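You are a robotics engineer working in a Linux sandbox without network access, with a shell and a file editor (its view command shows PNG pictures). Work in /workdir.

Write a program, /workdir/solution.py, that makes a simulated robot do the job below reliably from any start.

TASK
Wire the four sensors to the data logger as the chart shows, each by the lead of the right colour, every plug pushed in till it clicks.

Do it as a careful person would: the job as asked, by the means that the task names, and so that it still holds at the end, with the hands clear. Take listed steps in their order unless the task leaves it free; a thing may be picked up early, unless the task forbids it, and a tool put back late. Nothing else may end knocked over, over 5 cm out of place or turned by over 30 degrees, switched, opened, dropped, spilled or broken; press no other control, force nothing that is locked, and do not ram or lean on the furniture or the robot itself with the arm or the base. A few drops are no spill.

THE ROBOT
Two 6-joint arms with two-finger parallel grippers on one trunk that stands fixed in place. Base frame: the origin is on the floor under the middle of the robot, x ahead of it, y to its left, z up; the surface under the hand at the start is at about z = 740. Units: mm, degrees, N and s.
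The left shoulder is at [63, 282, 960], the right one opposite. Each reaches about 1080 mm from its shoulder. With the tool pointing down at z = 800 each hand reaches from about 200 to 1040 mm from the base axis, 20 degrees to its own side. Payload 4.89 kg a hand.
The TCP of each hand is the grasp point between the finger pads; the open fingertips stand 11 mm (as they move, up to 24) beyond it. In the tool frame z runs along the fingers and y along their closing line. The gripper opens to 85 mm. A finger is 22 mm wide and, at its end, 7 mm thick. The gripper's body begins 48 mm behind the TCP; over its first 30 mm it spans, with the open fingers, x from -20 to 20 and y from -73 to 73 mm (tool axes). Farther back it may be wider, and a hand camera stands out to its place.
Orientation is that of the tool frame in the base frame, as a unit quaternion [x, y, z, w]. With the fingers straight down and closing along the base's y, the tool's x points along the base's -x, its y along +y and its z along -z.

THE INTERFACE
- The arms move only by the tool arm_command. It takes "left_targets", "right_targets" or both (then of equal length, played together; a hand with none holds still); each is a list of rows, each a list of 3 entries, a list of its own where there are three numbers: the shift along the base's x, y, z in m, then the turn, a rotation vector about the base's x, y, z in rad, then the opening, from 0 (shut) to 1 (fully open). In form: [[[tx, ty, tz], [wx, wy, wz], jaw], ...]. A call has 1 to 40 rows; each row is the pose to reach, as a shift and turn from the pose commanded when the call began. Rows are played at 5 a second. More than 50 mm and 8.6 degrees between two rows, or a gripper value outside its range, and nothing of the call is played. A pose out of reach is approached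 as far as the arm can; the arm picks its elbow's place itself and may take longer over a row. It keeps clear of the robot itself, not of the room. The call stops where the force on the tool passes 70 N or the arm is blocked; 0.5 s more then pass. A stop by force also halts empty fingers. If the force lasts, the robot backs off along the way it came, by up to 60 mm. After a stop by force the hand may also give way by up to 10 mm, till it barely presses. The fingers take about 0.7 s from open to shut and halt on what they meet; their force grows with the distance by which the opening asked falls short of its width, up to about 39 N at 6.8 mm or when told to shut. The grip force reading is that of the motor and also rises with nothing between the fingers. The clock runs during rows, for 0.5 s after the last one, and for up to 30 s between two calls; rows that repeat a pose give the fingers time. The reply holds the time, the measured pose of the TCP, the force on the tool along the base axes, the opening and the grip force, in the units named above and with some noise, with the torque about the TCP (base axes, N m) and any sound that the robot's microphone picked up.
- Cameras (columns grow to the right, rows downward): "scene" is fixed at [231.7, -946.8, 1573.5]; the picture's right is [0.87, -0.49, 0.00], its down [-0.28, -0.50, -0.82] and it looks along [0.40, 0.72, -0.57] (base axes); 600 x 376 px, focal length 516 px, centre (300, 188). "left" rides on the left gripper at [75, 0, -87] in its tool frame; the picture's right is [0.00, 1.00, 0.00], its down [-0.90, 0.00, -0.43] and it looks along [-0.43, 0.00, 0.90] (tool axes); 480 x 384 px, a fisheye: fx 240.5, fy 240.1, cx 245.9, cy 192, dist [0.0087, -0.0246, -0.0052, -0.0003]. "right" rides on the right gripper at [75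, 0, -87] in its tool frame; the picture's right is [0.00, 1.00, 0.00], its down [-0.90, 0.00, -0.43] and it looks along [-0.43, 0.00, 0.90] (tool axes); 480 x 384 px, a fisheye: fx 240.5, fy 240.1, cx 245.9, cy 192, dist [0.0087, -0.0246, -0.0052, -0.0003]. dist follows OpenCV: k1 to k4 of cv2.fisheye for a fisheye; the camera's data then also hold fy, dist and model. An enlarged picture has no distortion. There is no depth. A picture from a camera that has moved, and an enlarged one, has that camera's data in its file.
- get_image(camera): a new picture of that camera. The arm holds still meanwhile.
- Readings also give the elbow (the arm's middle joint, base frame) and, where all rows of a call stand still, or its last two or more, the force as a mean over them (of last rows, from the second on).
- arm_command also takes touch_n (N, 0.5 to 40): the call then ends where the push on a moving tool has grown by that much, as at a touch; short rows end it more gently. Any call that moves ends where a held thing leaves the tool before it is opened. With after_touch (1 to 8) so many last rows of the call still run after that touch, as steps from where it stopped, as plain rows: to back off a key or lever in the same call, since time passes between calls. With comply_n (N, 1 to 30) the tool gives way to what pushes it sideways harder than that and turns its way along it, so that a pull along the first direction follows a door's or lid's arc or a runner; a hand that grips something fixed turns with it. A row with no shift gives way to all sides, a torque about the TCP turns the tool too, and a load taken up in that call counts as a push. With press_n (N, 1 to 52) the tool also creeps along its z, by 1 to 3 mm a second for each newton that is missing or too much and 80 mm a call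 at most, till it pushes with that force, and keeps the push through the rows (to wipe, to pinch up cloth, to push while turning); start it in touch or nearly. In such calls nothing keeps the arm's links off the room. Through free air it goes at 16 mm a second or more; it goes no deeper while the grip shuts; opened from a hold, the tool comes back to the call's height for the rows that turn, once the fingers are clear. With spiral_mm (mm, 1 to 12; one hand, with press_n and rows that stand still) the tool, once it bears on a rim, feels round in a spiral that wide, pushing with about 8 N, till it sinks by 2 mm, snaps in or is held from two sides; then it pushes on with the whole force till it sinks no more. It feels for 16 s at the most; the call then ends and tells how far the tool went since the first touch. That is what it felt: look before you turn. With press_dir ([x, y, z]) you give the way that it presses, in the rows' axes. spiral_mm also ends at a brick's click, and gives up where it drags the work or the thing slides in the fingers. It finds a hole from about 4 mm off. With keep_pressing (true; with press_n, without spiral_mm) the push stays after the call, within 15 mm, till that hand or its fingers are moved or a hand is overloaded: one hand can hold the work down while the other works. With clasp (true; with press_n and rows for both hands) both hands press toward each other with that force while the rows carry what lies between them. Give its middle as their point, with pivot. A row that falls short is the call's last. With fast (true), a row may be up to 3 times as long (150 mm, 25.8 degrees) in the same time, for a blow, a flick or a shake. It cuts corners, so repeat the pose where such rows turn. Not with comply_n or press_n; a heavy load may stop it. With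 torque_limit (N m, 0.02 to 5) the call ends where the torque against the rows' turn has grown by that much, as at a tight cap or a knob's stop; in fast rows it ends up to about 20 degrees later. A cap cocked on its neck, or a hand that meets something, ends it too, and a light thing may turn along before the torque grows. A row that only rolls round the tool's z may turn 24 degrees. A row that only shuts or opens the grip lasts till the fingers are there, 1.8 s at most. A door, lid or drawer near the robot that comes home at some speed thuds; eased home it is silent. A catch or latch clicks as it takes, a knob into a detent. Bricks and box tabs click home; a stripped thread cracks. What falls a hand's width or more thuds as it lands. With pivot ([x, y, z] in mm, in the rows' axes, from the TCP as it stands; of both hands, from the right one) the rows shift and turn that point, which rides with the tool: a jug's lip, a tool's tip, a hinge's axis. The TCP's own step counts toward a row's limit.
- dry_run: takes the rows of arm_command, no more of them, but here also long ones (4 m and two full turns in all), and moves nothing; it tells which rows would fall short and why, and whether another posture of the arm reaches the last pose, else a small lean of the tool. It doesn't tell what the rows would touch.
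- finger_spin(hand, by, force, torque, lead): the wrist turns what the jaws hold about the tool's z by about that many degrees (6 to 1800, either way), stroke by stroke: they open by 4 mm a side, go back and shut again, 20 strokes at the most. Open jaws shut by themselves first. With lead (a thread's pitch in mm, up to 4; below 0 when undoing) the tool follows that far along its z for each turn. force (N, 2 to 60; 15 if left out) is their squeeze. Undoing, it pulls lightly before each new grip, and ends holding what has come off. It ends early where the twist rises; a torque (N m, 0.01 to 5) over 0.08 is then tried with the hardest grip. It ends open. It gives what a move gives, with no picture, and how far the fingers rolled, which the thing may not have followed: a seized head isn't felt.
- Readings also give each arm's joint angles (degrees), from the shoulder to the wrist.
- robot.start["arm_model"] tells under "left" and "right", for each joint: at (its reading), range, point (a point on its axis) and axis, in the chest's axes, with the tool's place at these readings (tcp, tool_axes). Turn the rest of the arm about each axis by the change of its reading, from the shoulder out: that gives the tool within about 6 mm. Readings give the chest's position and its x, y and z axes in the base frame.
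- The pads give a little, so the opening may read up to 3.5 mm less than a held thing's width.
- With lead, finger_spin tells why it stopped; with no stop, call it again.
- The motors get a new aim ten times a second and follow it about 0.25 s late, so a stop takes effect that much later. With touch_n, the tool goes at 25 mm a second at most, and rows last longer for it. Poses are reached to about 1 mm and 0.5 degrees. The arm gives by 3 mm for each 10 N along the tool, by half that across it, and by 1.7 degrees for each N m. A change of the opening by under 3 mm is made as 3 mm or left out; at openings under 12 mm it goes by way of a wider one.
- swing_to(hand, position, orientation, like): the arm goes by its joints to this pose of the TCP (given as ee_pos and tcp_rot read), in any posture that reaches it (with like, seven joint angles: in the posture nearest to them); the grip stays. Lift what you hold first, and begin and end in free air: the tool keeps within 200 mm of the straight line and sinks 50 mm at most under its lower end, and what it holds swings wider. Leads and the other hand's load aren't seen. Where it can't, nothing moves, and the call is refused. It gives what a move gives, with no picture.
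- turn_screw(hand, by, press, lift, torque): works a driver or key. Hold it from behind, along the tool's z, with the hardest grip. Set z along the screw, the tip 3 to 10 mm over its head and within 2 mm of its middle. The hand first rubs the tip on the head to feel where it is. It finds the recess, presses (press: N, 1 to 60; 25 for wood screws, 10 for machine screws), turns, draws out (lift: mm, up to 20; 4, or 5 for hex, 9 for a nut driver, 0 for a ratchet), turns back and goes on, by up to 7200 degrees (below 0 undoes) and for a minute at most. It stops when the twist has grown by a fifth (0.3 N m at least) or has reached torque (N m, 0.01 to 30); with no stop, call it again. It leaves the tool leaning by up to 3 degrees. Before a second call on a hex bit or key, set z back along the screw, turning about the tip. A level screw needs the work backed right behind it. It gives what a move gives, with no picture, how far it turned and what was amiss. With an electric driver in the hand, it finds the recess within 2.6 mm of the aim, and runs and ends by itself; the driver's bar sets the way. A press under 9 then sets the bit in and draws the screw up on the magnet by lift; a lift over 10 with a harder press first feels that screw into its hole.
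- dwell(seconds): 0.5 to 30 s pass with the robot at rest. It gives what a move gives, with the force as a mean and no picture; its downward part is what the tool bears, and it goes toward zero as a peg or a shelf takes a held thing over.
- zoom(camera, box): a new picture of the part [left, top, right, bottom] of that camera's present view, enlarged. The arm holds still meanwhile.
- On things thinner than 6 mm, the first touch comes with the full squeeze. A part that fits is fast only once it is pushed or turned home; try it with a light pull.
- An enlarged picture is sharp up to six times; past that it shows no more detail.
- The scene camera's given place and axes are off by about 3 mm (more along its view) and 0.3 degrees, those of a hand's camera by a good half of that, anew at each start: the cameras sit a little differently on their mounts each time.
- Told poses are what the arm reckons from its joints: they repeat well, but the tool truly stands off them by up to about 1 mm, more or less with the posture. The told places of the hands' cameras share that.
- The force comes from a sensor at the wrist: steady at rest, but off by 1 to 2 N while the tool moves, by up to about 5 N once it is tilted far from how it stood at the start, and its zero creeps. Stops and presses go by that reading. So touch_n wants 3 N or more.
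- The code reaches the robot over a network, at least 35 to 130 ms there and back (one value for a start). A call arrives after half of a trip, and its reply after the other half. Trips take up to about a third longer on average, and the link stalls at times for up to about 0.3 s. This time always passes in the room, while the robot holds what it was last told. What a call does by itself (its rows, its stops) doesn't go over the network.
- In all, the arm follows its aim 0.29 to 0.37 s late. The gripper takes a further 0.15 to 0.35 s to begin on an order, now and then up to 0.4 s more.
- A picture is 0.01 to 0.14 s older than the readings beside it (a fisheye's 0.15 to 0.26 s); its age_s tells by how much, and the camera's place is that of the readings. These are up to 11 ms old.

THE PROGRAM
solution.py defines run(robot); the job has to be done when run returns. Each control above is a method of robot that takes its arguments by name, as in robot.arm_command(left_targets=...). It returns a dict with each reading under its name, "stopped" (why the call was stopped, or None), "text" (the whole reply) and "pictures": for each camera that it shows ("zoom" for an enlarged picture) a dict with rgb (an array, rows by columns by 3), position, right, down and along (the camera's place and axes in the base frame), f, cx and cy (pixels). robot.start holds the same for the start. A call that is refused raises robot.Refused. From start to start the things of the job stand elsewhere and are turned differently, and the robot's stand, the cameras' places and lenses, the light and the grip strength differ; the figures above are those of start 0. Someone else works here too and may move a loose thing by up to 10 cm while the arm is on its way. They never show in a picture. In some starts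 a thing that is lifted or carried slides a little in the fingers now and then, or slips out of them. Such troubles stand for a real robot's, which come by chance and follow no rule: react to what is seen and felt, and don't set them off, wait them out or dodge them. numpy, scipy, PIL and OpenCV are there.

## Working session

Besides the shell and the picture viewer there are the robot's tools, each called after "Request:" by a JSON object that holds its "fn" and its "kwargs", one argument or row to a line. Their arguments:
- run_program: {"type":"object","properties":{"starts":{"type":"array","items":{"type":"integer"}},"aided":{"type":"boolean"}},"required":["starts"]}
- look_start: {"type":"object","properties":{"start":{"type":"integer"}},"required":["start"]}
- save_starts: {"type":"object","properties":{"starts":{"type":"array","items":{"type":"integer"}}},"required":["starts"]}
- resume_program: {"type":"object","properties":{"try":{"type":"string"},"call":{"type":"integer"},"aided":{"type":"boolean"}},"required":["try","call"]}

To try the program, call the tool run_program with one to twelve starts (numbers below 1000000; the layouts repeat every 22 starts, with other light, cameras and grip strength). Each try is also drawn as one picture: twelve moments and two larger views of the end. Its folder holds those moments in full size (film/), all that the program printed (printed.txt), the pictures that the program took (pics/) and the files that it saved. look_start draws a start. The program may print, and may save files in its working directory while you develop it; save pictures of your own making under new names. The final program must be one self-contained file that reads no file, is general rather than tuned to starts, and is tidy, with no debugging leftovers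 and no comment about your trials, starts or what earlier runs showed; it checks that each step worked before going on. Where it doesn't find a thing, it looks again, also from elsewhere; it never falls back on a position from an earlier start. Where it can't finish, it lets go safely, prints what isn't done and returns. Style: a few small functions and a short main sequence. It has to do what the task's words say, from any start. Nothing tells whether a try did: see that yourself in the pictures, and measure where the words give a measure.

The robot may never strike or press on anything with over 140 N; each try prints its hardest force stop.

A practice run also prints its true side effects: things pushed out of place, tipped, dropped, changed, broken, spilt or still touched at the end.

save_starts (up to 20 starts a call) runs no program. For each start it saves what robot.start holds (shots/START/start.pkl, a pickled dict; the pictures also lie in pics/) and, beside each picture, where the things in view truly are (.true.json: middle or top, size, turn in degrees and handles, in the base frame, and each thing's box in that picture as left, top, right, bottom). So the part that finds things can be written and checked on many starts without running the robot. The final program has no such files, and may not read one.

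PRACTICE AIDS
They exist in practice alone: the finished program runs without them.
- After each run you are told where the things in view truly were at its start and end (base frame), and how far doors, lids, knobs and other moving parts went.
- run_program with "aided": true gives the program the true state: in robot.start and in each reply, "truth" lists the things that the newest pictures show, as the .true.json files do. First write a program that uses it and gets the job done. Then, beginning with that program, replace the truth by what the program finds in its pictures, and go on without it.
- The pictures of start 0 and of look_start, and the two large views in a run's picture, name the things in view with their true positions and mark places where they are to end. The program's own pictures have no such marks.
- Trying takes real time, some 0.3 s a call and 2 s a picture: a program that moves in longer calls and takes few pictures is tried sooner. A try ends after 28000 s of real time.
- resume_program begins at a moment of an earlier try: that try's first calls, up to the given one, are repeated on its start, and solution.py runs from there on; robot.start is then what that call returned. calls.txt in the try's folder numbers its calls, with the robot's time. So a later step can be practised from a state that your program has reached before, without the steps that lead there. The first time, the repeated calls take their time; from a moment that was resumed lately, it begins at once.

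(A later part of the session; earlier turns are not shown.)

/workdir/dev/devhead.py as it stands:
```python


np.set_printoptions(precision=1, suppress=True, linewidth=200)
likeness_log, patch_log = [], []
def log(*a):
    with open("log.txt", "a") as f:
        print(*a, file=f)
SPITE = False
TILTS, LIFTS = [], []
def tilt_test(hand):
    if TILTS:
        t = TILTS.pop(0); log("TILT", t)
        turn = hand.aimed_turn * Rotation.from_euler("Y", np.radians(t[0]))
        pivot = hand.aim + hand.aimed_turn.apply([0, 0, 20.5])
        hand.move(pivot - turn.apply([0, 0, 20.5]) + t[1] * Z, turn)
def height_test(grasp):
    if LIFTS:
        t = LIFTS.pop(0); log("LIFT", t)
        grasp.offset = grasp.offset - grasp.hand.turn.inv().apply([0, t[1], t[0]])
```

```bash
cd /workdir; cat dev/mk.sh; wc -l dev/p1_see.py dev/p2_hand.py dev/p3_act.py; cat dev/p3_act.py
```

```text
#!/bin/bash
# usage: mk.sh part...   builds a development solution.py
cd /workdir && cat dev/p1_see.py dev/devhead.py dev/p2_hand.py "$@" | sed 's/#DEV //' > solution.py && python3 -c "import ast;ast.parse(open('solution.py').read())"
  433 dev/p1_see.py
   93 dev/p2_hand.py
  567 dev/p3_act.py
 1093 total


# ---------------------------------------------------------------- looking round

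@dataclass
class Seat:
    """How a plug sat once it had clicked in."""
    hand: Hand
    grip: np.ndarray     # where that hand's TCP stood
    plug: Plug
    pic: dict


@dataclass(eq=False)
class Socket:
    name: str
    colour: str          # of the lead that belongs in it
    place: np.ndarray
    seat: Seat = None
    misses: int = 0      # failed tries since its plug was last pulled clear
    pulls: tuple = ()    # where its plug lay each time that it was pulled clear


def look_at_chart(hands):
    for middle, spread, lean in (((780, 0, 1140), 170, 36), ((740, -120, 1120), 170, 42), ((740, 120, 1120), 170, 42),
                                 ((720, 0, 1080), 280, 46), ((820, 0, 1160), 150, 30)):
        move_both(hands, middle, spread, lean)
        for hand, box in zip(hands, ([60, 30, 280, 230], [212, 30, 432, 230])):
            chart = read_chart(hand.picture(box))
            if chart:
                return chart
    raise Mishap("the chart could not be read")


def look_at_sockets(hands, chart):
    """The eight sockets, from left to right."""
    pics = []
    for middle in ((690, 0, 900), (660, -70, 900), (720, 60, 910), (620, 0, 890)):
        move_both(hands, middle, 190, 48)
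        pics += [hand.picture(box) for hand in hands for box in ([65, 110, 285, 200], [207, 110, 427, 200])]
        places = find_sockets(pics[-4:]) or find_sockets(pics)
        if places:
            sockets = [Socket(name, colour, places[name]) for colour, names in chart.items() for name in names]
            return sorted(sockets, key=lambda socket: -socket.place[1])
    raise Mishap("the sockets could not be found")


def middle_of(sockets):
    return np.median([socket.place for socket in sockets], axis=0)


def hands_for(socket, hands, sockets):
    """The hand on the socket's side, and the other one."""
    return hands if socket in sockets[:4] else hands[::-1]


def make_way(hand, sockets):
    aside = np.array([middle_of(sockets)[0] - 300, 0, 1000]) + 430 * hand.outward
    if np.linalg.norm(hand.place - aside) > 20:
        hand.move(aside, posture(0, 5))


def measure_sockets(hands, sockets):
    """Finds each socket more exactly from straight before it, where errors of the lens count least."""
    for socket in sockets:
        hand, other = hands_for(socket, hands, sockets)
        make_way(other, sockets)
        hand.move(socket.place + (-90, 0, 55), posture())
        socket.place = close_ring(hand.picture(FINGERS), socket.place, 17)


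def size_up(hands):
    """The sockets, each with the colour that the chart gives it, or None."""
    for _ in range(3):
        try:
            sockets = look_at_sockets(hands, look_at_chart(hands))
            measure_sockets(hands, sockets)
            return sockets
        except (Mishap, hands[0].robot.Refused) as mishap:
            print(f"While looking round: {mishap}.")
    return None


def is_loose(plug, pic, sockets):
    """False for a plug that sits in its socket and only seems to lie on the bench."""
    eye = pic["position"]
    raised = eye + (plug.place - eye) * (eye[2] - SOCKET) / (eye[2] - LYING)
    return all(np.linalg.norm(raised + COLLAR * X - socket.place) > 16
               for socket in sockets if socket.seat and socket.colour == plug.colour)


def survey(hands, sockets, first_view):
    """The loose ends, the likeliest first. Looks from other places while some are missing."""
    middle = middle_of(sockets)
    wanted = Counter(socket.colour for socket in sockets if not socket.seat)
    ends = []
    for count in range(len(BENCH_VIEWS)):
        shift, spread, least_score = BENCH_VIEWS[(first_view + count) % len(BENCH_VIEWS)]
        move_both(hands, middle + shift, spread, 5)
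        seen = []
        for hand in hands:
            pic = hand.picture()
            area = ((middle[0] - 400, middle[0] + 20), (hand.place[1] - 330, hand.place[1] + 330))
            seen += [(plug.score - abs(plug.place[1] - hand.place[1]) / 1000, pic, plug)
                     for plug in find_plugs(pic, area, wanted)
                     if plug.score > least_score and is_loose(plug, pic, sockets)]
        for _, pic, plug in sorted(seen, key=lambda entry: -entry[0]):
            alike = [end for end in ends if end.colour == plug.colour]
            if len(alike) < wanted[plug.colour] and all(np.linalg.norm(end.place - plug.place) > 25 for end in alike):
                ends.append(End(pic, plug))
                #DEV log("   seen", count, plug.colour, plug.place, round(np.degrees(plug.yaw)), round(plug.score, 2), round(ends[-1].crowding), sorted({(k // 20 * 20, c) for c, _, k in ends[-1].on_top}))
        if len(ends) == sum(wanted.values()) or (ends and count >= 2):
            return ends
    raise Mishap("no loose plug was found")


# ---------------------------------------------------------------- choosing the next plug

def pair_up(ends, sockets):
    """{loose end: the socket that it should go into}"""
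    jobs = {}
    for colour in COLOURS:
        empty = [socket for socket in sockets if socket.colour == colour and not socket.seat]
        own = sorted((end for end in ends if end.colour == colour), key=lambda end: -end.place[1])
        if len(own) == 1:
            empty.sort(key=lambda socket: abs(socket.place[1] - own[0].place[1]))
        jobs.update(zip(own, empty))
    return jobs


def waiting(socket, sockets):
    """For a channel, how many empty sockets its lead would arch over."""
    first, last = [k for k, other in enumerate(sockets) if other.colour == socket.colour]
    return sum(not other.seat for other in sockets[first + 1:last]) if socket.name in CHANNELS else 0


def drags(end, other):
    """From 0 to 1, how surely moving an end would drag along another, whose cord lies on it."""
    crossings = [(along, np.linalg.norm(place - other.place)) for top, place, along in end.on_top if top == other.colour]
    return max((np.interp(along, (170, 350), (1, 0)) * np.interp(gap, (70, 200), (1, 0.4)) for along, gap in crossings),
               default=0)


def covers(end, socket, place):
    """From 0 to 1, how surely an end's cord would lie over a place once it is plugged in."""
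    straight = socket.place - 90 * X
    cord = np.vstack([np.linspace(socket.place, straight, 20), np.linspace(straight, end.bend, 40)])
    return np.interp(np.linalg.norm((cord - place)[:, :2], axis=1).min(), (22, 50), (1, 0))


def anchor(colour, sockets):
    """Where the cord of a lead with one end plugged in begins to bend freely, or None."""
    return next((socket.place - 60 * X for socket in sockets if socket.seat and socket.colour == colour), None)


def free_spot(end, socket, sockets):
    """A place near a plug that is clear of cords, also of those to come, and the cost of getting it there."""
    origin = np.array([socket.place[0], end.place[1], BENCH])
    places = grid(origin, X, Y, np.arange(-280, -70, 2.0), np.arange(-190, 190, 2.0))
    room = ndimage.distance_transform_edt(shown(end.pic, COLOURS, places) < 0.3, 2.0)
    places, room = places[::4, ::4].reshape(-1, 3), room[::4, ::4].ravel()
    home = next(other for other in sockets if other.colour == end.colour and other.name in SENSORS)
    cost = np.linalg.norm(places - end.place, axis=1) / 5 - np.minimum(room, 40)
    cost += np.abs(places[:, 1] - home.place[1]) / 7 + np.maximum(np.abs(origin[0] - 165 - places[:, 0]) - 70, 0)
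    cost += np.max([np.interp(np.abs(places[:, 1] - other.place[1]), (25, 55), (30, 0))
                    for other in sockets if other is not socket], axis=0)
    barriers = {end.colour} | {top for top, _, _ in end.on_top}
    ways, cords = np.linspace(places, end.place, 100, axis=1), np.linspace(places, end.bend, 100, axis=1)
    cost += 35 * (shown(end.pic, barriers, ways) * (np.linalg.norm(ways - end.place, axis=2) > 24)).max(1)
    cost += 15 * sum(shown(end.pic, [colour], cords[:, :80]).max(1) for colour in COLOURS if colour != end.colour)
    if anchor(end.colour, sockets) is not None:
        cost += np.maximum(np.linalg.norm(places - anchor(end.colour, sockets), axis=1) - 290, 0)
    return places[cost.argmin()], cost.min()


def best_to_park(jobs, sockets):
    """The loose end that is most easily moved out of the way of another that is due, or None."""
    costs = {}
    for end, socket in jobs.items():
        due = [job for job in jobs.items() if job[0] is not end and not waiting(job[1], sockets)]
        hindered = [job for job in due if max(drags(job[0], end), covers(*job, end.place)) > 0.5]
        movable = end.bare > 60 and all(drags(end, other) < 0.4 for other in jobs)
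        if hindered and movable and len(socket.pulls) + socket.misses < 2:
            spot, cost = free_spot(end, socket, sockets)
            #DEV log("   park", socket.name, spot, round(cost))
            if cost < 40 and any(covers(*job, spot) < 0.3 for job in hindered):
                costs[end] = cost + min(end.crowding, 20)
    return min(costs, key=costs.get, default=None)


def choose(ends, sockets):
    """The next loose end, its socket, and whether it is only to be moved out of another's way.

    Inner leads go before those that arch over them; ends that lie on top, free and near go before the rest.
    """
    jobs = pair_up(ends, sockets)
    harm = {end: sum(max(5 * drags(end, other), 2.5 * covers(end, socket, other.place))
                     for other in jobs if other is not end) for end, socket in jobs.items()}

    def cost(end):
        socket = jobs[end]
        effort = np.linalg.norm(end.place - socket.place) / 150 + (end.crowding > 5) + 2 * (end.bare < 30)
        #DEV log("   cost", socket.name, "harm", round(harm[end], 2), "effort", round(effort, 2), "wait", waiting(socket, sockets), "crowd", round(end.crowding), "bare", end.bare)
        #DEV if SPITE: return -harm[end] - min(end.crowding, 30) + 2 * socket.misses + 40 * waiting(socket, sockets)
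        return 20 * waiting(socket, sockets) + harm[end] + effort + socket.misses + len(socket.pulls) / 2

    best = min(jobs, key=cost)
    #DEV if SPITE: return best, jobs[best], False
    parked = best_to_park(jobs, sockets) if harm[best] > 1.2 or best.bare < 30 else None
    if not parked:
        return best, jobs[best], False
    socket = jobs[parked]
    buries = any(covers(parked, socket, other.place) > 0.4 for other in jobs if other is not parked)
    return parked, socket, buries or waiting(socket, sockets) > 0


# ---------------------------------------------------------------- taking a plug

def wrap(angle):
    return (angle + np.pi) % (2 * np.pi) - np.pi


def grip_yaw(plug):
    """The hand's yaw for a plug; one that points at the robot is taken the other way round."""
    yaw = wrap(plug.yaw)
    return yaw if abs(yaw) < 1.8 else yaw - np.copysign(np.pi, yaw)


def over(plug, height):
    """The hand's pose over a plug."""
    return np.append((plug.at(GRIP) - 3.5 * heading(grip_yaw(plug)))[:2], height), posture(grip_yaw(plug))


def under_plugged_lead(plug, sockets):
    """Whether it lies where a lead hangs from its socket."""
    return any(socket.seat and abs(socket.place[1] - plug.place[1]) < 30 and socket.place[0] - plug.place[0] < 95
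               for socket in sockets)


def has_room(plug, sockets):
    """Whether the gripper clears the boxes, and the leads that hang from them, when it takes the plug."""
    front = over(plug, TOUCH)[0][0] + 20 + 60 * abs(np.sin(plug.yaw))
    return front < middle_of(sockets)[0] and not under_plugged_lead(plug, sockets)


def choose_hand(hands, plug, socket, sockets):
    """The hand that reaches the plug and its socket, or else the plug alone; the other one makes way."""
    needs = [over(plug, HOVER), over(plug, TOUCH - 5), (socket.place - 10 * X + 20 * Z, posture())]
    order = hands_for(socket, hands, sockets)
    for poses in (needs, needs[:2]):
        for hand, other in (order, order[::-1]):
            make_way(other, sockets)
            if hand.reaches(poses):
                return hand, poses is needs
    raise Mishap("no hand reaches the plug")


def look_closely(hand, plug, sockets):
    """Hovers over a plug and finds it anew."""
    for _ in range(3):
        place, turn = over(plug, HOVER)
        hand.move(np.minimum(place, [middle_of(sockets)[0] - 55, np.inf, np.inf]), turn)
        pic, last = hand.picture(), plug
        found = find_plugs(pic, [(centre - 40, centre + 40) for centre in plug.place[:2]], [plug.colour])
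        found.append(PlugView(pic, plug).fit(plug, ("x", "y", "yaw")))
        merits = [new.score * is_loose(new, pic, sockets) - np.linalg.norm(new.place - last.place) / 150 for new in found]
        plug = found[np.argmax(merits)]
        #DEV log("   close", plug.place, round(np.degrees(plug.yaw)), round(plug.score, 2), round(crowding(pic, plug)))
        if plug.score < 0.4 or not is_loose(plug, pic, sockets):
            break
        if np.linalg.norm(plug.at(20) - last.at(20)) < 12:
            return plug, pic
    raise Mishap("the plug is no longer where it was seen")


def reach_down(hand, plug):
    """Lowers the open fingers round a plug till they touch. Gives their height above the bench."""
    hand.move(*over(plug, HOVER))
    hand.feel((TOUCH - 6 - HOVER) * Z, 5, step=3.0)
    #DEV log("   touch", round(hand.place[2] - TOUCH, 1))
    return hand.place[2] - TOUCH


def let_go(hand, face):
    """Sets down what the hand holds, then moves toward the boxes, so that a cord caught round a finger falls off."""
    if hand.holds() and hand.aim[2] > TOUCH + 15:
        hand.feel((TOUCH + 1 - hand.aim[2]) * Z, 5, step=4.0)
    hand.set_jaw(OPEN)
    hand.command(hand.at_height(max(HOVER + 20, hand.aim[2])))
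    hand.command(hand.aim + np.clip(face - 60 - hand.aim[0], 0, 50) * X)


class Grasp:
    """How a plug sits in a hand."""

    def __init__(self, hand, plug):
        self.hand, self.colour = hand, plug.colour
        self.note(plug)

    def note(self, plug):
        self.offset, self.axis = self.hand.turn.inv().apply([plug.at(GRIP) - self.hand.place, plug.axis])

    def plug(self):
        offset, axis = self.hand.turn.apply([self.offset, self.axis])
        yaw, pitch = np.arctan2(axis[1], axis[0]), np.arcsin(axis[2])
        return Plug(self.colour, self.hand.place + offset - GRIP * axis, yaw, pitch)

    def pose(self, point, level=False):
        """The hand's pose that brings the gripped part to a point, facing the boxes and, if asked, level."""
        tilt = np.degrees(np.arcsin(posture().apply(self.axis)[2]))
        turn = posture(0, LEAN - level * np.clip(tilt, -32, 15))
        return point - turn.apply(self.offset), turn

    def look(self, along, height):
        """Sees the plug anew, given the height of one point along it. Gives the picture."""
        pic, guess = self.hand.picture(FINGERS), self.plug()
        view = PlugView(pic, guess)
        plug = view.fit(view.fit(guess, ("x", "y", "yaw", "pitch")), ("x", "y", "z", "yaw", "pitch"))
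        hidden = 1 - view.open[view.draw(plug, [(BODY, 1)]) > 0].mean()
        #DEV log("   in hand", plug.place, plug.place - guess.place, np.degrees([plug.yaw, plug.pitch - PITCH_BIAS]), round(plug.score, 2), round(hidden, 2))
        if plug.score < 0.55 or hidden > 0.1 or not 11 < self.hand.opening < 16:
            raise Mishap("the fingers do not hold the plug alone")
        plug.pitch = plug.pitch - PITCH_BIAS if abs(plug.pitch - PITCH_BIAS) > np.radians(3) else 0.0
        sight = plug.at(along) - pic["position"]
        plug.place += sight * (height - plug.at(along)[2]) / sight[2]
        self.note(plug)
        return pic


def pick(hand, plug):
    """Grips a lying plug, whose collar rests on the bench even if its cord tilts it."""
    if reach_down(hand, plug) > 2.5:
        raise Mishap("the fingers came down on something")
    hand.move(hand.aim + 1.3 * Z)
    #DEV tilt_test(hand)
    hand.set_jaw(0.0)
    grasp = Grasp(hand, plug)
    grasp.look(COLLAR, LYING)
    return grasp


def take_back(hand, face, spot):
    """Backs away from the boxes, and brings a plug that the hand still holds over a spot."""
    hand.feel(np.clip(face - 60 - hand.aim[0], -45, -1) * X, 25, step=5.0)
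    if hand.holds():
        hand.command(hand.at_height(HOVER), step=10.0, touch_n=10)
        hand.command(np.append(spot[:2] + (2 * GRIP, 0), HOVER), posture(), step=10.0, touch_n=10)


# ---------------------------------------------------------------- freeing a plug

def take_hold(hand, grip, lag):
    """Shuts the fingers on a cord, or on a plug's upper half, above any cord beside it. Gives their height."""
    least, most = (0.0, 2.5) if lag > 20 else (4.6, 6.5)
    height = reach_down(hand, grip)
    if height > most:
        raise Mishap("the fingers came down on something")
    hand.move(hand.at_height(TOUCH + max(height + 0.7, least)))
    hand.set_jaw(0.0)
    #DEV log("   holds", hand.opening)
    if not hand.holds():
        raise Mishap("the fingers missed the lead")
    return hand.aim[2]


def lift_away(hand, grip, lag, spot):
    """Takes a lead lag mm behind its plug, lifts it over the others and lays the plug at a spot, facing the boxes."""
    #DEV log("PULL lift", grip.place, round(np.degrees(grip.yaw)), "lag", lag, "to", spot)
    low, high = take_hold(hand, grip, lag), max(HOVER, TOUCH + lag + 5)
    yaw = np.clip(grip_yaw(grip) - wrap(grip.yaw), -1.7, 1.7)
    behind = lag * heading(grip.yaw + yaw - grip_yaw(grip))
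    hand.carry(hand.at_height(high))
    hand.carry(np.append((spot - 0.7 * behind)[:2], high), posture(yaw))
    hand.carry(np.append((spot - behind)[:2], low + 18))
    hand.feel(-17 * Z, 5, step=3.0)


def draw_cord(hand, grip, lag, fixed):
    """Takes a cord lag mm behind its plug and draws it on, till the plug lies about where the fingers were."""
    goal = grip.place - min(lag + 15, 170) * grip.axis
    if fixed is not None:
        goal = fixed + (goal - fixed) * min((410 - lag) / np.linalg.norm(goal - fixed), 1)
    #DEV log("PULL cord", grip.place, round(np.degrees(grip.yaw)), "lag", lag, "to", goal)
    height = take_hold(hand, grip, lag) + 10
    hand.carry(hand.at_height(height))
    hand.carry(np.append(goal[:2], height))


def pull_clear(hand, end, plug, socket, sockets):
    """Lifts away a plug that lies on top, or draws out one that lies underneath; each time by another grip."""
    nearest = socket.place[0] - 320
    grips = [(grip, lag) for grip, lag in end.grips() if has_room(grip, sockets) and grip.place[0] > nearest]
    grips = [entry for entry in grips if crowding(end.pic, entry[0]) < 5] or grips
    reach = 0 if under_plugged_lead(plug, sockets) else min(end.bare - 12, 130)
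    lifts = [(grip, lag) for grip, lag in grips if lag < reach][:3:2]
    if reach > 20 and has_room(plug, sockets):
        lifts.insert(1 if end.crowding > 5 else 0, (plug, -GRIP))
    tries = lifts + [(grip, lag) for grip, lag in grips if lag >= max(reach, 60)][::3]
    if not tries:
        raise Mishap("there is no room to take the lead")
    number = sum(np.linalg.norm(place - plug.place) < 40 for place in socket.pulls) % len(tries)
    socket.pulls, socket.misses = (*socket.pulls, plug.place), 0
    if number < len(lifts):
        lift_away(hand, *tries[number], free_spot(end, socket, sockets)[0])
    else:
        draw_cord(hand, *tries[number], anchor(end.colour, sockets))


# ---------------------------------------------------------------- plugging in

def line_up(hand, grasp, socket):
    """Brings the held plug level before the socket, its pin 7 mm from the hole."""
    hole = socket.place
    place, turn = grasp.pose(hole - 50 * X)
    hand.carry(hand.at_height(HOVER))
    hand.carry(np.append(place[:2], HOVER), turn)
    for _ in range(3):
        hand.move(*grasp.pose(hole - 50 * X), step=15.0)
        gripped = grasp.plug().at(GRIP)
        pic = grasp.look(GRIP, gripped[2])
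        if np.linalg.norm(grasp.plug().at(GRIP) - gripped) > 2.5:
            raise Mishap("the plug has slid in the fingers")
        last, hole = hole, close_ring(pic, socket.place, 7)
        if abs(hole[1] - last[1]) < 2.5:
            break
    #DEV height_test(grasp)
    hand.move(*grasp.pose(hole - (TIP - GRIP + 7) * X, level=True))


def push_home(hand, grasp):
    """Pushes the plug in till it clicks. If it jams, feels for the hole and sets the plug level in it."""
    #DEV before = hand.aim
    heard = hand.feel(33 * X, 20)["text"]
    #DEV log("   went", round(hand.place[0] - before[0], 1), "snap" in heard, (hand.place - before)[1:])
    if "snap" not in heard:
        hand.command(hand.aim - 2 * X)
        heard += hand.command(hand.aim, press_n=10, spiral_mm=5, press_dir=[1, 0, 0])["text"]
        #DEV log("   went", round(hand.place[0] - before[0], 1), "snap" in heard, (hand.place - before)[1:])
    for _ in range(2):
        if "sank" in heard and "snap" not in heard:
            grasp.look(TIP, SOCKET)
            gripped = np.append(grasp.plug().at(GRIP)[:2], SOCKET)
            heard += hand.command(*grasp.pose(gripped, level=True), step=2.0)["text"]
            heard += hand.feel(20 * X, 20)["text"]
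            #DEV log("   went", round(hand.place[0] - before[0], 1), "snap" in heard, (hand.place - before)[1:])
    if "snap" not in heard:
        raise Mishap("the plug did not click")
    press(hand)


def press(hand):
    """Presses the held plug against its stop and eases off."""
    hand.command(hand.aim + 5 * X, step=2.0)
    hand.command(hand.aim - 4 * X)


def see_seated(hand, socket):
    """The plug in a socket as the hand over it sees it, or None, and that picture."""
    pic = hand.picture([191, 132, 301, 242])
    guess = Plug(socket.colour, socket.place - COLLAR * X, 0.0)
    if socket.seat:
        guess = socket.seat.plug
        pic = align(pic, socket.seat.pic, guess.at(COLLAR) + 10 * Z)
    view = PlugView(pic, guess)
    plug = view.fit(guess, ("x", "y", "yaw"))
    #DEV log("   seated", socket.name, (plug.place - guess.place).round(2).tolist(), round(np.degrees(plug.yaw - guess.yaw), 1), round(plug.score, 2), view.shows(plug), "again" if socket.seat else "")
    return plug if view.shows(plug) and np.linalg.norm(plug.place - guess.place) < 14 else None, pic


def leave_seated(hand, socket):
    """Lets go of a plug that is home, and notes how it sits."""
    grip, socket.seat = np.array([min(hand.place[0], socket.place[0] - 20), hand.place[1], SOCKET + 19.5]), None
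    #DEV log("   release", hand.place - grip)
    hand.set_jaw(OPEN)
    hand.command(np.append(grip[:2], HOVER + 20), posture())
    plug, pic = see_seated(hand, socket)
    if not plug:
        raise Mishap("the plug did not stay in its socket")
    socket.seat = Seat(hand, grip, plug, pic)


def plug_in(hand, plug, socket, spot):
    """Takes a plug to its socket. If it won't go in, takes it back to the spot."""
    grasp = pick(hand, plug)
    try:
        line_up(hand, grasp, socket)
        push_home(hand, grasp)
    except Mishap:
        take_back(hand, socket.place[0], spot)
        raise
    leave_seated(hand, socket)


def connect(hands, end, socket, in_the_way, sockets):
    """Puts one plug into its socket, or else moves it to where it is free."""
    socket.misses += 1
    hand, reaches_socket = choose_hand(hands, end.plug, socket, sockets)
    hand.jaw = OPEN
    plug, pic = look_closely(hand, end.plug, sockets) if socket.misses <= 4 else (end.plug, end.pic)
    free = crowding(pic, plug) < 5 and has_room(plug, sockets) and abs(wrap(plug.yaw)) < 1.8
    try:
        if free and reaches_socket and socket.misses <= 3 and not in_the_way:
            plug_in(hand, plug, socket, free_spot(end, socket, sockets)[0])
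        else:
            pull_clear(hand, end, plug, socket, sockets)
    finally:
        if not socket.seat:
            let_go(hand, socket.place[0])


def is_still_home(hands, socket, sockets):
    """Looks at a plug again, since tugs on its cord may have drawn it out, and presses it back if need be."""
    seat, hand = socket.seat, socket.seat.hand
    make_way(hands[hand is hands[0]], sockets)
    hand.jaw = OPEN
    hand.move(np.append(seat.grip[:2], HOVER + 20), posture())
    plug, _ = see_seated(hand, socket)
    if not plug:
        socket.seat = None
        return False
    creep = seat.plug.place[0] - plug.place[0]
    if creep < 0.4 and abs(plug.yaw - seat.plug.yaw) < np.radians(2):
        return True
    #DEV log("PRESS AGAIN", socket.name)
    hand.move(hand.aim - (creep + 1) * X)
    if not hand.feel((seat.grip[2] - hand.aim[2]) * Z, 8, step=4.0)["stopped"]:
        hand.set_jaw(0.0)
        hand.feel(25 * X, 20)
        press(hand)
    leave_seated(hand, socket)
    return False


def wire(hands, sockets):
    """Plugs in one end after the other. True once a last look has found every plug home."""
    failures = 0
    for _ in range(60):
        seated = [socket for socket in sockets if socket.seat]
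        try:
            if seated == sockets or failures % 4 == 3:
                if all([is_still_home(hands, socket, sockets) for socket in seated]) and seated == sockets:
                    return True
            if not all(socket.seat for socket in sockets):
                end, socket, in_the_way = choose(survey(hands, sockets, max(failures - 1, 0)), sockets)
                #DEV log("JOB", end.colour, end.place, socket.name + ("~" if in_the_way else ""))
                connect(hands, end, socket, in_the_way, sockets)
            failures = 0
        except (Mishap, hands[0].robot.Refused) as mishap:
            #DEV log("MISHAP", mishap)
            failures += 1
    return False


def run(robot):
    hands = [Hand(robot, "left"), Hand(robot, "right")]
    sockets = size_up(hands)
    if not sockets:
        print("Not done: nothing is wired.")
        return
    #DEV log({s.name: s.place for s in sockets}, [s.colour for s in sockets])
    done = wire(hands, sockets)
    move_both(hands, middle_of(sockets) + (-150, 0, 270), 220, 5)
    empty = ", ".join(socket.name for socket in sockets if not socket.seat)
    if done:
        print("All eight plugs are in.")
    else:
        print(f"Not done: no plug in {empty}." if empty else "Not done: not every plug is sure to be home.")
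```

```bash
cd /workdir; cat dev/p2_hand.py
```

```text
# ---------------------------------------------------------------- hands

class Mishap(Exception):
    """A step did not work out."""


def posture(yaw=0.0, lean=LEAN):
    """The fingers pointing down, turned by yaw (rad), their tips leaning forward by so many degrees."""
    return Rotation.from_euler("ZY", [yaw, -np.radians(lean)]) * Rotation.from_quat([0, 1, 0, 0])


class Hand:
    """One arm. place and turn are the measured pose of its TCP, aim and aimed_turn the commanded one."""

    def __init__(self, robot, side):
        self.robot, self.side = robot, side
        self.outward = Y if side == "left" else -Y
        self.jaw = 85.0
        self.read(robot.start)

    def read(self, reply, goal=None):
        self.place = np.array(reply[f"{self.side}_ee_pos"])
        self.turn = Rotation.from_quat(reply[f"{self.side}_tcp_rot"])
        self.opening = reply[f"{self.side}_opening"]
        self.aim, self.aimed_turn = goal if goal and not reply["stopped"] else (self.place, self.turn)

    def row(self, place, turn):
        shift, swing = (place - self.aim) / 1000, (turn * self.aimed_turn.inv()).as_rotvec()
        return [shift.tolist(), swing.tolist(), self.jaw / 85]

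    def rows(self, place, turn, step=45.0):
        """A straight move in steps of about that many mm, and a row to settle."""
        shift, swing, jaw = self.row(place, turn)
        count = min(int(max(np.linalg.norm(shift) * 1000 / step, np.linalg.norm(swing) / 0.14)) + 1, 38)
        return [[[s * share for s in shift], [w * share for w in swing], jaw]
                for share in [k / count for k in range(1, count + 1)] + [1.0]]

    def command(self, place, turn=None, step=45.0, **options):
        turn = self.aimed_turn if turn is None else turn
        reply = self.robot.arm_command(**{f"{self.side}_targets": self.rows(place, turn, step)}, **options)
        self.read(reply, None if "press_n" in options else (place, turn))
        #DEV log(" ", self.side[0], reply["t"], self.place, "F", np.array(reply[self.side + "_force"]), "open", self.opening, options or "", (reply["stopped"] or "")[:110], *[l for l in reply["text"].split("\n") if not l.startswith(("left", "right", "chest", "t:", "stopped"))])
        return reply

    def move(self, place, turn=None, **options):
        """Goes to a pose through free air."""
        stopped = self.command(place, turn, **options)["stopped"]
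        if stopped or np.linalg.norm(self.place - place) > 6:
            self.aim, self.aimed_turn = self.place, self.turn
            raise Mishap(stopped or "a pose was not reached")

    def carry(self, place, turn=None):
        """Moves a lead, and stops before a snagged cord pulls hard."""
        self.move(place, turn, step=10.0, touch_n=6)

    def feel(self, shift, force, step=2.0):
        """Goes slowly till the push grows by that force."""
        return self.command(self.aim + shift, step=step, touch_n=force)

    def set_jaw(self, opening):
        self.jaw = opening
        self.command(self.aim)

    def holds(self):
        return self.jaw == 0 and self.opening > 1.5

    def at_height(self, height):
        return np.append(self.aim[:2], height)

    def reaches(self, poses):
        reply = self.robot.dry_run(**{f"{self.side}_targets": [self.row(*pose) for pose in poses]})
        #DEV "fall short" in reply["text"] and log("dry", self.side, reply["text"])
        return "fall short" not in reply["text"]

    def picture(self, box=None):
        if box:
            return self.robot.zoom(camera=self.side, box=box)["pictures"]["zoom"]
        return self.robot.get_image(camera=self.side)["pictures"][self.side]


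def move_both(hands, middle, spread, lean):
    """Puts the open hands to either side of a point."""
    goals = [(np.add(middle, spread * hand.outward), posture(0, lean)) for hand in hands]
    for hand in hands:
        hand.jaw = 85.0
    rows = [hand.rows(*goal) for hand, goal in zip(hands, goals)]
    left, right = (own + own[-1:] * (max(map(len, rows)) - len(own)) for own in rows)
    reply = hands[0].robot.arm_command(left_targets=left, right_targets=right)
    for hand, goal in zip(hands, goals):
        hand.read(reply, goal if np.linalg.norm(reply[f"{hand.side}_ee_pos"] - goal[0]) < 6 else None)
    #DEV log("both", reply["t"], hands[0].place, hands[1].place, reply["stopped"] or "", *[l for l in reply["text"].split("\n") if not l.startswith(("left", "right", "chest", "t:", "stopped"))])
```

```bash
cd /workdir; cat dev/p1_see.py
```

```text
"""Wires four sensors to a data logger as the wiring chart on the bench shows.

The hand cameras read the chart and the labels, and find the sockets and the plugs.
Each plug is picked off the bench, lined up with its socket by sight and pushed in till
it clicks. Lengths are in mm, in the base frame.
"""
from collections import Counter
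from dataclasses import dataclass

import cv2
import numpy as np
from scipy import ndimage, optimize
from scipy.spatial.transform import Rotation

BENCH = 740.0
LYING = BENCH + 7.0      # height of a lying plug's axis
SOCKET = BENCH + 40.0    # height of the sockets
X, Y, Z = np.eye(3)

SENSORS = ("GPS", "LEAN", "LAMBDA", "BEACON")
CHANNELS = ("1", "2", "3", "4")
# Hue in degrees, and chroma as a share of the bench's brightness.
COLOURS = {"red": (5, 0.65), "yellow": (50, 0.85), "green": (134, 0.38), "blue": (215, 0.6)}

# A plug's outline: (distance from its middle toward the pin, radius).
CORD = ((-39.0, 2.1), (-27.0, 2.1))
BOOT = ((-27.0, 2.8), (-16.0, 4.5))
BODY = ((-16.0, 4.8), (-14.1, 6.9), (5.2, 6.9), (6.2, 6.2))
AROUND = ((-39.0, 6.0), (-17.0, 10.0), (9.0, 10.0), (26.0, 5.0))
GRIP = -5.0              # where the fingers take a plug
COLLAR = 13.5            # this shoulder meets the box when the plug is home
TIP = 25.0
PITCH_BIAS = 0.03        # rad by which this plain outline makes a held plug seem to point up
NOSE = 9                 # from here a lead is followed backward,
STEP = 6                 # by points this far apart

LEAN = 10.0              # degrees by which the fingers lean forward at work, for reach
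TOUCH = BENCH + 25.2     # height of the TCP when the leaning fingertips meet the bench
HOVER = BENCH + 82.0     # height of the TCP at which the fingertips clear plugged leads
OPEN = 24.0              # the opening at which the fingers come down round a plug
FINGERS = [181, 170, 311, 300]    # the part of a hand's picture that shows what is between its fingers

# Views of the bench: the hands' middle as seen from that of the sockets, half their distance,
# and the least score for which a plug is believed.
BENCH_VIEWS = (((-165, 0, 170), 190, 0.46), ((-100, 50, 130), 150, 0.42), ((-250, -50, 170), 170, 0.42),
               ((-130, 0, 170), 340, 0.35), ((-110, -50, 120), 150, 0.3))


# ---------------------------------------------------------------- pictures

def project(pic, points):
    """Pixel (column, row) of base-frame points."""
    axes = np.array([pic["right"], pic["down"], pic["along"]])
    x, y, z = np.moveaxis((np.asarray(points) - pic["position"]) @ axes.T, -1, 0)
    if pic.get("model") == "fisheye":
        r = np.hypot(x, y) + 1e-9
        t = np.minimum(np.arctan2(r, z), 1.4)
        scale = t * np.polyval([*pic["dist"][::-1], 1.0], t * t) / r
    else:
        scale = 1 / np.maximum(z, 1.0)
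    return np.stack([pic["cx"] + pic["f"] * scale * x, pic["cy"] + pic.get("fy", pic["f"]) * scale * y], -1)


def sample(pic, layer, points):
    """Values of a layer of the picture at a 2-D array of points; nan outside the picture."""
    pixels = project(pic, points).astype(np.float32)
    return cv2.remap(layer, pixels, None, cv2.INTER_LINEAR, borderValue=np.nan)


def grid(origin, down, right, downs, rights):
    """A flat 2-D array of points."""
    return origin + np.multiply.outer(downs, down)[:, None] + np.multiply.outer(rights, right)[None]


def grey(pic):
    return pic["rgb"].astype(np.float32).mean(2) + 8


def align(pic, earlier, point):
    """Corrects a picture's camera by what an earlier, like picture shows round a fixed point."""
    corner = project(earlier, point).astype(int) - (60, 40)
    patch = earlier["rgb"][corner[1]:corner[1] + 80, corner[0]:corner[0] + 120]
    found = cv2.minMaxLoc(cv2.matchTemplate(pic["rgb"], patch, cv2.TM_CCOEFF_NORMED))[3]
    right, down = np.clip(found - corner + project(earlier, point) - project(pic, point), -15, 15)
    return pic | {"cx": pic["cx"] + right, "cy": pic["cy"] + down}


def colour_layers(pic):
    """For each lead colour its strength per pixel: about 1 on such a lead, 0 elsewhere."""
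    if "layers" not in pic:
        rgb = cv2.GaussianBlur(pic["rgb"].astype(np.float32) + 1, (0, 0), 0.6)
        light = rgb.mean(2)
        lit = light > np.median(light)
        rgb /= np.median(rgb[lit] / light[lit, None], axis=0) * np.percentile(light, 85)
        hue, saturation, value = cv2.split(cv2.cvtColor(rgb.astype(np.float32), cv2.COLOR_RGB2HSV))
        window = np.ones((int(pic["f"] / 60) * 2 + 1,) * 2)
        pic["layers"] = {}
        for name, (centre, chroma) in COLOURS.items():
            strength = saturation * value / chroma * (np.abs((hue - centre + 180) % 360 - 180) < 22)
            pic["layers"][name] = strength / np.maximum(cv2.dilate(strength, window), 0.45)
    return pic["layers"]


def coverage(layer):
    return np.clip(layer * 2 - 0.4, 0, 1)


# ---------------------------------------------------------------- reading

def lettering(ink):
    """A patch of bright lettering, cut to the letters and brought to one size."""
    ink = (ink - np.median(ink)).clip(0).astype(np.float32)
    labels, _ = ndimage.label(ink >= 0.5 * np.percentile(ink, 98))
    areas = np.bincount(labels.ravel())
    x, y, w, h = cv2.boundingRect(((labels > 0) & (areas[labels] > 0.15 * areas[1:].max())).astype(np.uint8))
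    return cv2.resize(ink[y:y + h, x:x + w], (72, 24), interpolation=cv2.INTER_AREA)


def word_likeness(patch, word):
    """The best correlation of a patch of bright lettering with the word, in plain or footed letters."""
    ink = np.pad(lettering(patch), ((2, 2), (5, 5)))
    best = 0.0
    for font in (cv2.FONT_HERSHEY_SIMPLEX, cv2.FONT_HERSHEY_COMPLEX):
        canvas = np.zeros((90, 60 * len(word) + 40), np.uint8)
        model = lettering(cv2.putText(canvas, word, (20, 65), font, 2, 255, 6, cv2.LINE_AA))
        for width in range(66, 79, 2):
            best = max(best, cv2.matchTemplate(ink, cv2.resize(model, (width, 24)), cv2.TM_CCOEFF_NORMED).max())
    return best


def read_words(patches, words):
    """Which of the words each patch shows, each word once, and the weakest likeness."""
    likeness = np.array([[word_likeness(patch, word) for word in words] for patch in patches])
    rows, cols = optimize.linear_sum_assignment(likeness, maximize=True)
    #DEV likeness_log.append(likeness)
    return [words[k] for k in cols], likeness[rows, cols].min()


def chart_bar(layer):
    """The two ends of the longest thin, roughly level bar of one colour, or None."""
    labels, count = ndimage.label(layer > 0.4)
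    bars = []
    for k in np.nonzero(np.bincount(labels.ravel())[1:] > 120)[0] + 1:
        pixels = np.argwhere(labels == k)[:, ::-1].astype(float)
        middle = pixels.mean(0)
        _, spread, (way, _) = np.linalg.svd(pixels - middle, full_matrices=False)
        if spread[0] > 12 * spread[1] and abs(way[0]) > 0.7:
            way = way * np.sign(way[0])
            along = (pixels - middle) @ way
            bars.append([middle + along.max() * way, middle + along.min() * way])
    return max(bars, key=lambda bar: np.linalg.norm(bar[0] - bar[1]), default=None)


def read_chart(pic):
    """{colour: (sensor, channel)} from a hand's picture, in which the chart is upside down."""
    bars = {colour: chart_bar(layer) for colour, layer in colour_layers(pic).items()}
    if any(bar is None for bar in bars.values()):
        return None
    order = sorted(bars, key=lambda colour: -np.mean(bars[colour], axis=0)[1])
    ends = np.array([bars[colour] for colour in order]).reshape(-1, 2)
    flat = np.array([(u, v) for v in range(4) for u in (0.0, 1.0)])
    to_picture, _ = cv2.findHomography(flat, ends)
    if to_picture is None or np.abs(cv2.perspectiveTransform(flat[None], to_picture)[0] - ends).max() > 4:
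        return None

    def cell(row, left, right):
        us, vs = np.meshgrid(np.arange(left, right, 0.004), row + np.arange(-0.52, 0.2, 0.016))
        pixels = cv2.perspectiveTransform(np.dstack([us, vs]), to_picture).astype(np.float32)
        return cv2.remap(grey(pic), pixels, None, cv2.INTER_LINEAR, borderValue=np.nan)

    names = [-cell(row, -0.54, -0.02) for row in range(4)]
    digits = [cell(row, 1.04, 1.25) for row in range(4)]
    if any(np.isnan(patch).any() for patch in names + digits):
        return None
    #DEV patch_log.extend(names + digits)
    (sensors, a), (channels, b) = read_words(names, SENSORS), read_words(digits, CHANNELS)
    return dict(zip(order, zip(sensors, channels))) if min(a, b) > 0.35 else None


# ---------------------------------------------------------------- sockets

def shading(pic, blur):
    """The log of the brightest channel, in which metal stays bright though it mirrors a coloured lead."""
    return np.log(cv2.GaussianBlur(pic["rgb"].max(2).astype(np.float32) + 8, (0, 0), blur))


def ring_score(pic, shade, centres):
    """How much each place of a 2-D array looks like a socket: a bright ring round a dark hole."""
    turns = np.linspace(0, 2 * np.pi, 12, endpoint=False)

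    def circle(radius):
        return np.array([sample(pic, shade, centres + radius * (np.cos(t) * Y + np.sin(t) * Z)) for t in turns])

    ring, inside, outside = circle(7.2), circle(4.9), circle(10.2)
    hole = sample(pic, shade, centres)
    rim = np.sort(ring - np.maximum(inside, outside), axis=0)[1:7].mean(0)
    depth = np.minimum(ring, inside + 0.5).min(0) - hole
    even = outside.std(0) + inside.std(0)
    return np.nan_to_num(np.minimum(rim, 0.3) * 2 + np.minimum(depth, 0.6) - even, nan=-1)


def find_rings(pic):
    """The sockets in one picture: (score, place) each."""
    shade = shading(pic, 0.6)
    places = grid(pic["position"] * [1, 1, 0] + SOCKET * Z, X, Y, np.arange(120, 460, 2.0), np.arange(-350, 350, 1.25))
    lit = np.isfinite(sample(pic, shade, places))
    places = places[lit.any(1)][:, lit.any(0)]
    score = ring_score(pic, shade, places)
    peaks = (score == ndimage.maximum_filter(score, 15)) & (score > 0.1)
    rings = []
    for place in places[peaks]:
        near = grid(place, X, Y, np.arange(-3, 3.1, 0.25), np.arange(-1.5, 1.6, 0.25))
        fine = ndimage.gaussian_filter(ring_score(pic, shade, near), 1.5)
        rings.append((fine.max(), near.reshape(-1, 3)[fine.argmax()]))
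    return rings


def close_ring(pic, guess, doubt):
    """The place of a socket in a close picture, within so many mm of a guess."""
    near = grid(guess, X, Y, np.arange(-doubt, doubt, 0.25), np.arange(-doubt, doubt, 0.2))
    score = ndimage.gaussian_filter(ring_score(pic, shading(pic, 1.5), near), 1.5)
    #DEV log("   ring", doubt, near.reshape(-1, 3)[score.argmax()] - guess, round(score.max(), 2))
    return near.reshape(-1, 3)[score.argmax()]


def label_patch(pic, place):
    """The box's face above a socket, where its name or number stands, by the picture's brightness."""
    face = grid(place, -Z, -Y, np.arange(-25.5, -12, 0.25), np.arange(-27.5, 27.5, 0.25))
    return sample(pic, grey(pic) / np.percentile(grey(pic), 60), face)


def find_sockets(pics):
    """{sensor or channel: place of its socket}, or None unless all eight are seen and read."""
    rings = [(score - abs(place[1] - pic["position"][1]) / 600, place, label_patch(pic, place))
             for pic in pics for score, place in find_rings(pic) if score > 0.3]
    rings = sorted((ring for ring in rings if np.isfinite(ring[2]).all()), key=lambda ring: -ring[0])
    front = np.median([place[0] for _, place, _ in rings[:8]]) if rings else 0
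    row = []
    for _, place, patch in rings:
        if abs(place[0] - front) < 14 and all(abs(place[1] - other[1]) > 20 for other, _ in row):
            row.append((place, patch))
    if len(row) < 8:
        return None
    row = sorted(row[:8], key=lambda socket: np.median(socket[1]))
    digits = [ndimage.white_tophat(patch[:, 70:150], (1, 40)) for _, patch in row[:4]]
    names = [ndimage.black_tophat(np.minimum(patch, np.median(patch)), (1, 40)) for _, patch in row[4:]]
    #DEV patch_log.extend(names + digits)
    (channels, a), (sensors, b) = read_words(digits, CHANNELS), read_words(names, SENSORS)
    return dict(zip(channels + sensors, (place for place, _ in row))) if min(a, b) > 0.35 else None


# ---------------------------------------------------------------- plugs

@dataclass(eq=False)
class Plug:
    colour: str
    place: np.ndarray    # its middle
    yaw: float           # where the pin points, in rad
    pitch: float = 0.0
    score: float = 0.0

    @property
    def axis(self):
        return heading(self.yaw) * np.cos(self.pitch) + Z * np.sin(self.pitch)

    def at(self, distance):
        return self.place + distance * self.axis


def heading(yaw):
    return np.array([np.cos(yaw), np.sin(yaw), 0.0])


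def outline(pic, plug, part):
    """Pixels on the rings that bound a part of the plug."""
    side = heading(plug.yaw + np.pi / 2)
    turns = np.linspace(0, 2 * np.pi, 24, endpoint=False)
    circle = np.outer(np.cos(turns), side) + np.outer(np.sin(turns), np.cross(plug.axis, side))
    return project(pic, np.concatenate([plug.at(s) + radius * circle for s, radius in part]))


class PlugView:
    """The window of a picture round one plug, to compare with drawings of the plug."""

    def __init__(self, pic, plug):
        self.pic, layers = pic, colour_layers(pic)
        reach = project(pic, [plug.place + 48 * heading(yaw) for yaw in np.arange(8) * np.pi / 4])
        self.low, size = reach.min(0), np.ptp(reach, axis=0)
        self.scale = np.clip(size.max(), 220, 400) / size.max()
        shift = np.column_stack([np.eye(2), -self.low]) * self.scale

        def window(layer):
            return cv2.warpAffine(layer, shift, (size * self.scale).astype(int) + 1, borderValue=np.nan)

        light = window(grey(pic))
        light /= np.percentile(np.nan_to_num(light, nan=1), 85)
        others = sum(layer for colour, layer in layers.items() if colour != plug.colour)
        self.open = (window(others) < 0.25).astype(np.float32)
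        self.seen = np.nan_to_num(coverage(window(layers[plug.colour])))
        self.dark = np.nan_to_num(np.clip(2.4 - 3 * light, 0, 1)) * (1 - self.seen)

    def draw(self, plug, parts):
        canvas = np.zeros(self.seen.shape, np.float32)
        for part, value in sorted(parts, key=lambda p: -np.linalg.norm(plug.at(p[0][0][0]) - self.pic["position"])):
            corners = np.round((outline(self.pic, plug, part) - self.low) * self.scale * 16).astype(np.int32)
            cv2.fillConvexPoly(canvas, cv2.convexHull(corners), value, shift=4)
        return canvas

    def misfit(self, plug, weight):
        model = cv2.GaussianBlur(self.draw(plug, ((CORD, 1), (BOOT, 0), (BODY, 1))), (0, 0), 1.2)
        return (model - self.seen)[weight]

    def weight(self, plug):
        return self.draw(plug, [(AROUND, 1)]) * self.open > 0

    def score(self, plug):
        """Near 1 where cord, boot and body are seen as drawn, with none of the colour beside them."""
        parts = self.draw(plug, ((AROUND, 1),)) + self.draw(plug, ((CORD, 1), (BOOT, 2), (BODY, 3)))

        def share(layer, part):
            return np.where(self.open, layer, 0.35)[parts == part].sum() / ((parts == part).sum() + 1)

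        spill = self.seen[parts == 1].sum() / ((parts == 4).sum() + 1)
        return 0.25 * share(self.seen, 2) + 0.25 * share(self.dark, 3) + 0.5 * share(self.seen, 4) - spill

    def shows(self, plug):
        """Whether the plug's body is seen there, whatever lies beside it."""
        body = self.draw(plug, [(BODY, 1)]) * self.open
        return (self.seen * body).sum() > 0.55 * body.sum()

    def fit(self, plug, freedoms):
        """The plug moved to match the picture; freedoms are among "x", "y", "z", "yaw" and "pitch"."""
        def moved(steps):
            given = dict(zip(freedoms, steps))
            x, y, z, yaw, pitch = (given.get(name, 0.0) for name in ("x", "y", "z", "yaw", "pitch"))
            return Plug(plug.colour, plug.place + [x, y, z], plug.yaw + yaw / 20, plug.pitch + pitch / 20)

        steps = np.zeros(len(freedoms))
        for probe in (1.5, 1.5, 1.0, 1.0, 0.5, 0.5, 0.3, 0.3):
            weight = self.weight(moved(steps))
            slopes = np.array([self.misfit(moved(steps + d), weight) - self.misfit(moved(steps - d), weight)
                               for d in probe * np.eye(len(steps))]).T / (2 * probe)
            normal = slopes.T @ slopes + 0.1 * np.eye(len(steps))
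            steps -= np.linalg.solve(normal, slopes.T @ self.misfit(moved(steps), weight)).clip(-3, 3)
        best = moved(steps)
        best.score = self.score(best)
        return best


def match_plug(pic, colour, blob):
    """The plug that best explains a blob of its colour, of which a crossing cord may hide a part."""
    view = PlugView(pic, Plug(colour, blob, 0.0))
    yaws, fits = np.radians(np.arange(-180, 180, 10)), []
    for ahead in (5, 0, 10):
        guess = max((Plug(colour, blob + ahead * heading(yaw), yaw) for yaw in yaws), key=view.score)
        fits.append(view.fit(guess, ("x", "y", "yaw")) if view.score(guess) > 0.2 else guess)
        if fits[-1].score > 0.6:
            break
    return max(fits, key=lambda plug: plug.score)


def find_plugs(pic, area, colours=COLOURS):
    """The plugs that lie in an area of the bench, given as ranges of x and y; the likeliest first."""
    places = grid(LYING * Z, X, Y, np.arange(*area[0]), np.arange(*area[1]))
    plugs = []
    for colour in colours:
        top_view = np.nan_to_num(sample(pic, coverage(colour_layers(pic)[colour]), places))
        bulk = cv2.GaussianBlur(top_view, (0, 0), 5)
        peaks = np.nonzero((bulk == ndimage.maximum_filter(bulk, 21)) & (bulk > 0.45))
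        plugs += [match_plug(pic, colour, blob) for blob in places[peaks][np.argsort(-bulk[peaks])[:8]]]
    return sorted(plugs, key=lambda plug: -plug.score)


# ---------------------------------------------------------------- cords

def shown(pic, colours, points):
    """How far leads of these colours cover each of a 2-D array of points, from 0 to 1."""
    layer = sum((colour_layers(pic)[colour] for colour in colours), np.zeros_like(grey(pic)))
    return np.nan_to_num(coverage(sample(pic, layer, points)))


def trace(pic, plug):
    """Points along a plug and its cord, also under other cords, as far as it can be followed."""
    turns = np.radians(np.arange(-50, 51, 2.5))
    points, yaw = [plug.at(s) for s in range(NOSE, -27, -STEP)] + [plug.at(-27) - 4 * Z], plug.yaw
    for _ in range(50):
        rays = np.array([points[-1] - np.outer(np.arange(2, 18), heading(yaw + turn)) for turn in turns])
        fit = np.maximum(shown(pic, [plug.colour], rays), 0.35 * shown(pic, COLOURS, rays)).mean(1)
        fit = ndimage.gaussian_filter1d(fit, 2) - 0.08 * np.abs(turns)
        if fit.max() < 0.17:
            break
        yaw += turns[fit.argmax()]
        points.append(points[-1] - STEP * heading(yaw))
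    return np.array(points)


def cords_on_top(pic, colour, cord):
    """(colour, place, mm behind the plug's middle) for each point at which another lead hides this one."""
    places = np.linspace(cord[:-1], cord[1:], STEP, endpoint=False, axis=1).reshape(-1, 3)
    sides = np.repeat(np.cross(np.diff(cord, axis=0), Z) / STEP, STEP, axis=0)
    band = places[:, None] + np.arange(-9, 10)[:, None] * sides[:, None]
    others = [other for other in COLOURS if other != colour]
    hidden = shown(pic, others, band[:, 8:11]).mean(1) > 1.5 * shown(pic, [colour], band[:, 7:12]).mean(1) + 0.05
    shares = ndimage.uniform_filter1d([shown(pic, [other], band).mean(1) for other in others], 11)
    return [(others[shares[:, k].argmax()], places[k], k - NOSE) for k in np.nonzero(hidden)[0]]


def crowding(pic, plug):
    """How many square mm are taken, or out of sight, where the fingers would come down round a plug."""
    across = np.arange(-21.0, 21.5)
    spots = grid(plug.at(GRIP) - 3 * Z, plug.axis, heading(plug.yaw + np.pi / 2), np.arange(-13.0, 16.0), across)
    taken = sum(coverage(sample(pic, layer, spots)) * (np.abs(across) > 12 if colour == plug.colour else 1)
                for colour, layer in colour_layers(pic).items())
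    return np.nan_to_num(taken, nan=1).sum()


class End:
    """A loose end of a lead, as one picture shows it."""

    def __init__(self, pic, plug):
        self.pic, self.plug, self.colour, self.place = pic, plug, plug.colour, plug.place
        self.cord = trace(pic, plug)
        self.on_top = cords_on_top(pic, plug.colour, self.cord)
        self.crowding = crowding(pic, plug)
        self.bare = min((along for _, _, along in self.on_top), default=np.inf)    # so far back nothing lies on it
        self.bend = self.cord[:225 // STEP][-1]    # about here the cord stays put while the plug is carried

    def grips(self):
        """Stretches of the cord, each as a plug that would be gripped there, with its distance from the real one."""
        for k in range(8, len(self.cord) - 4, 2):
            x, y, _ = self.cord[k - 2] - self.cord[k + 2]
            yaw = np.arctan2(y, x)
            yield Plug(self.colour, self.cord[k] - GRIP * heading(yaw) + 4 * Z, yaw), k * STEP - NOSE
```

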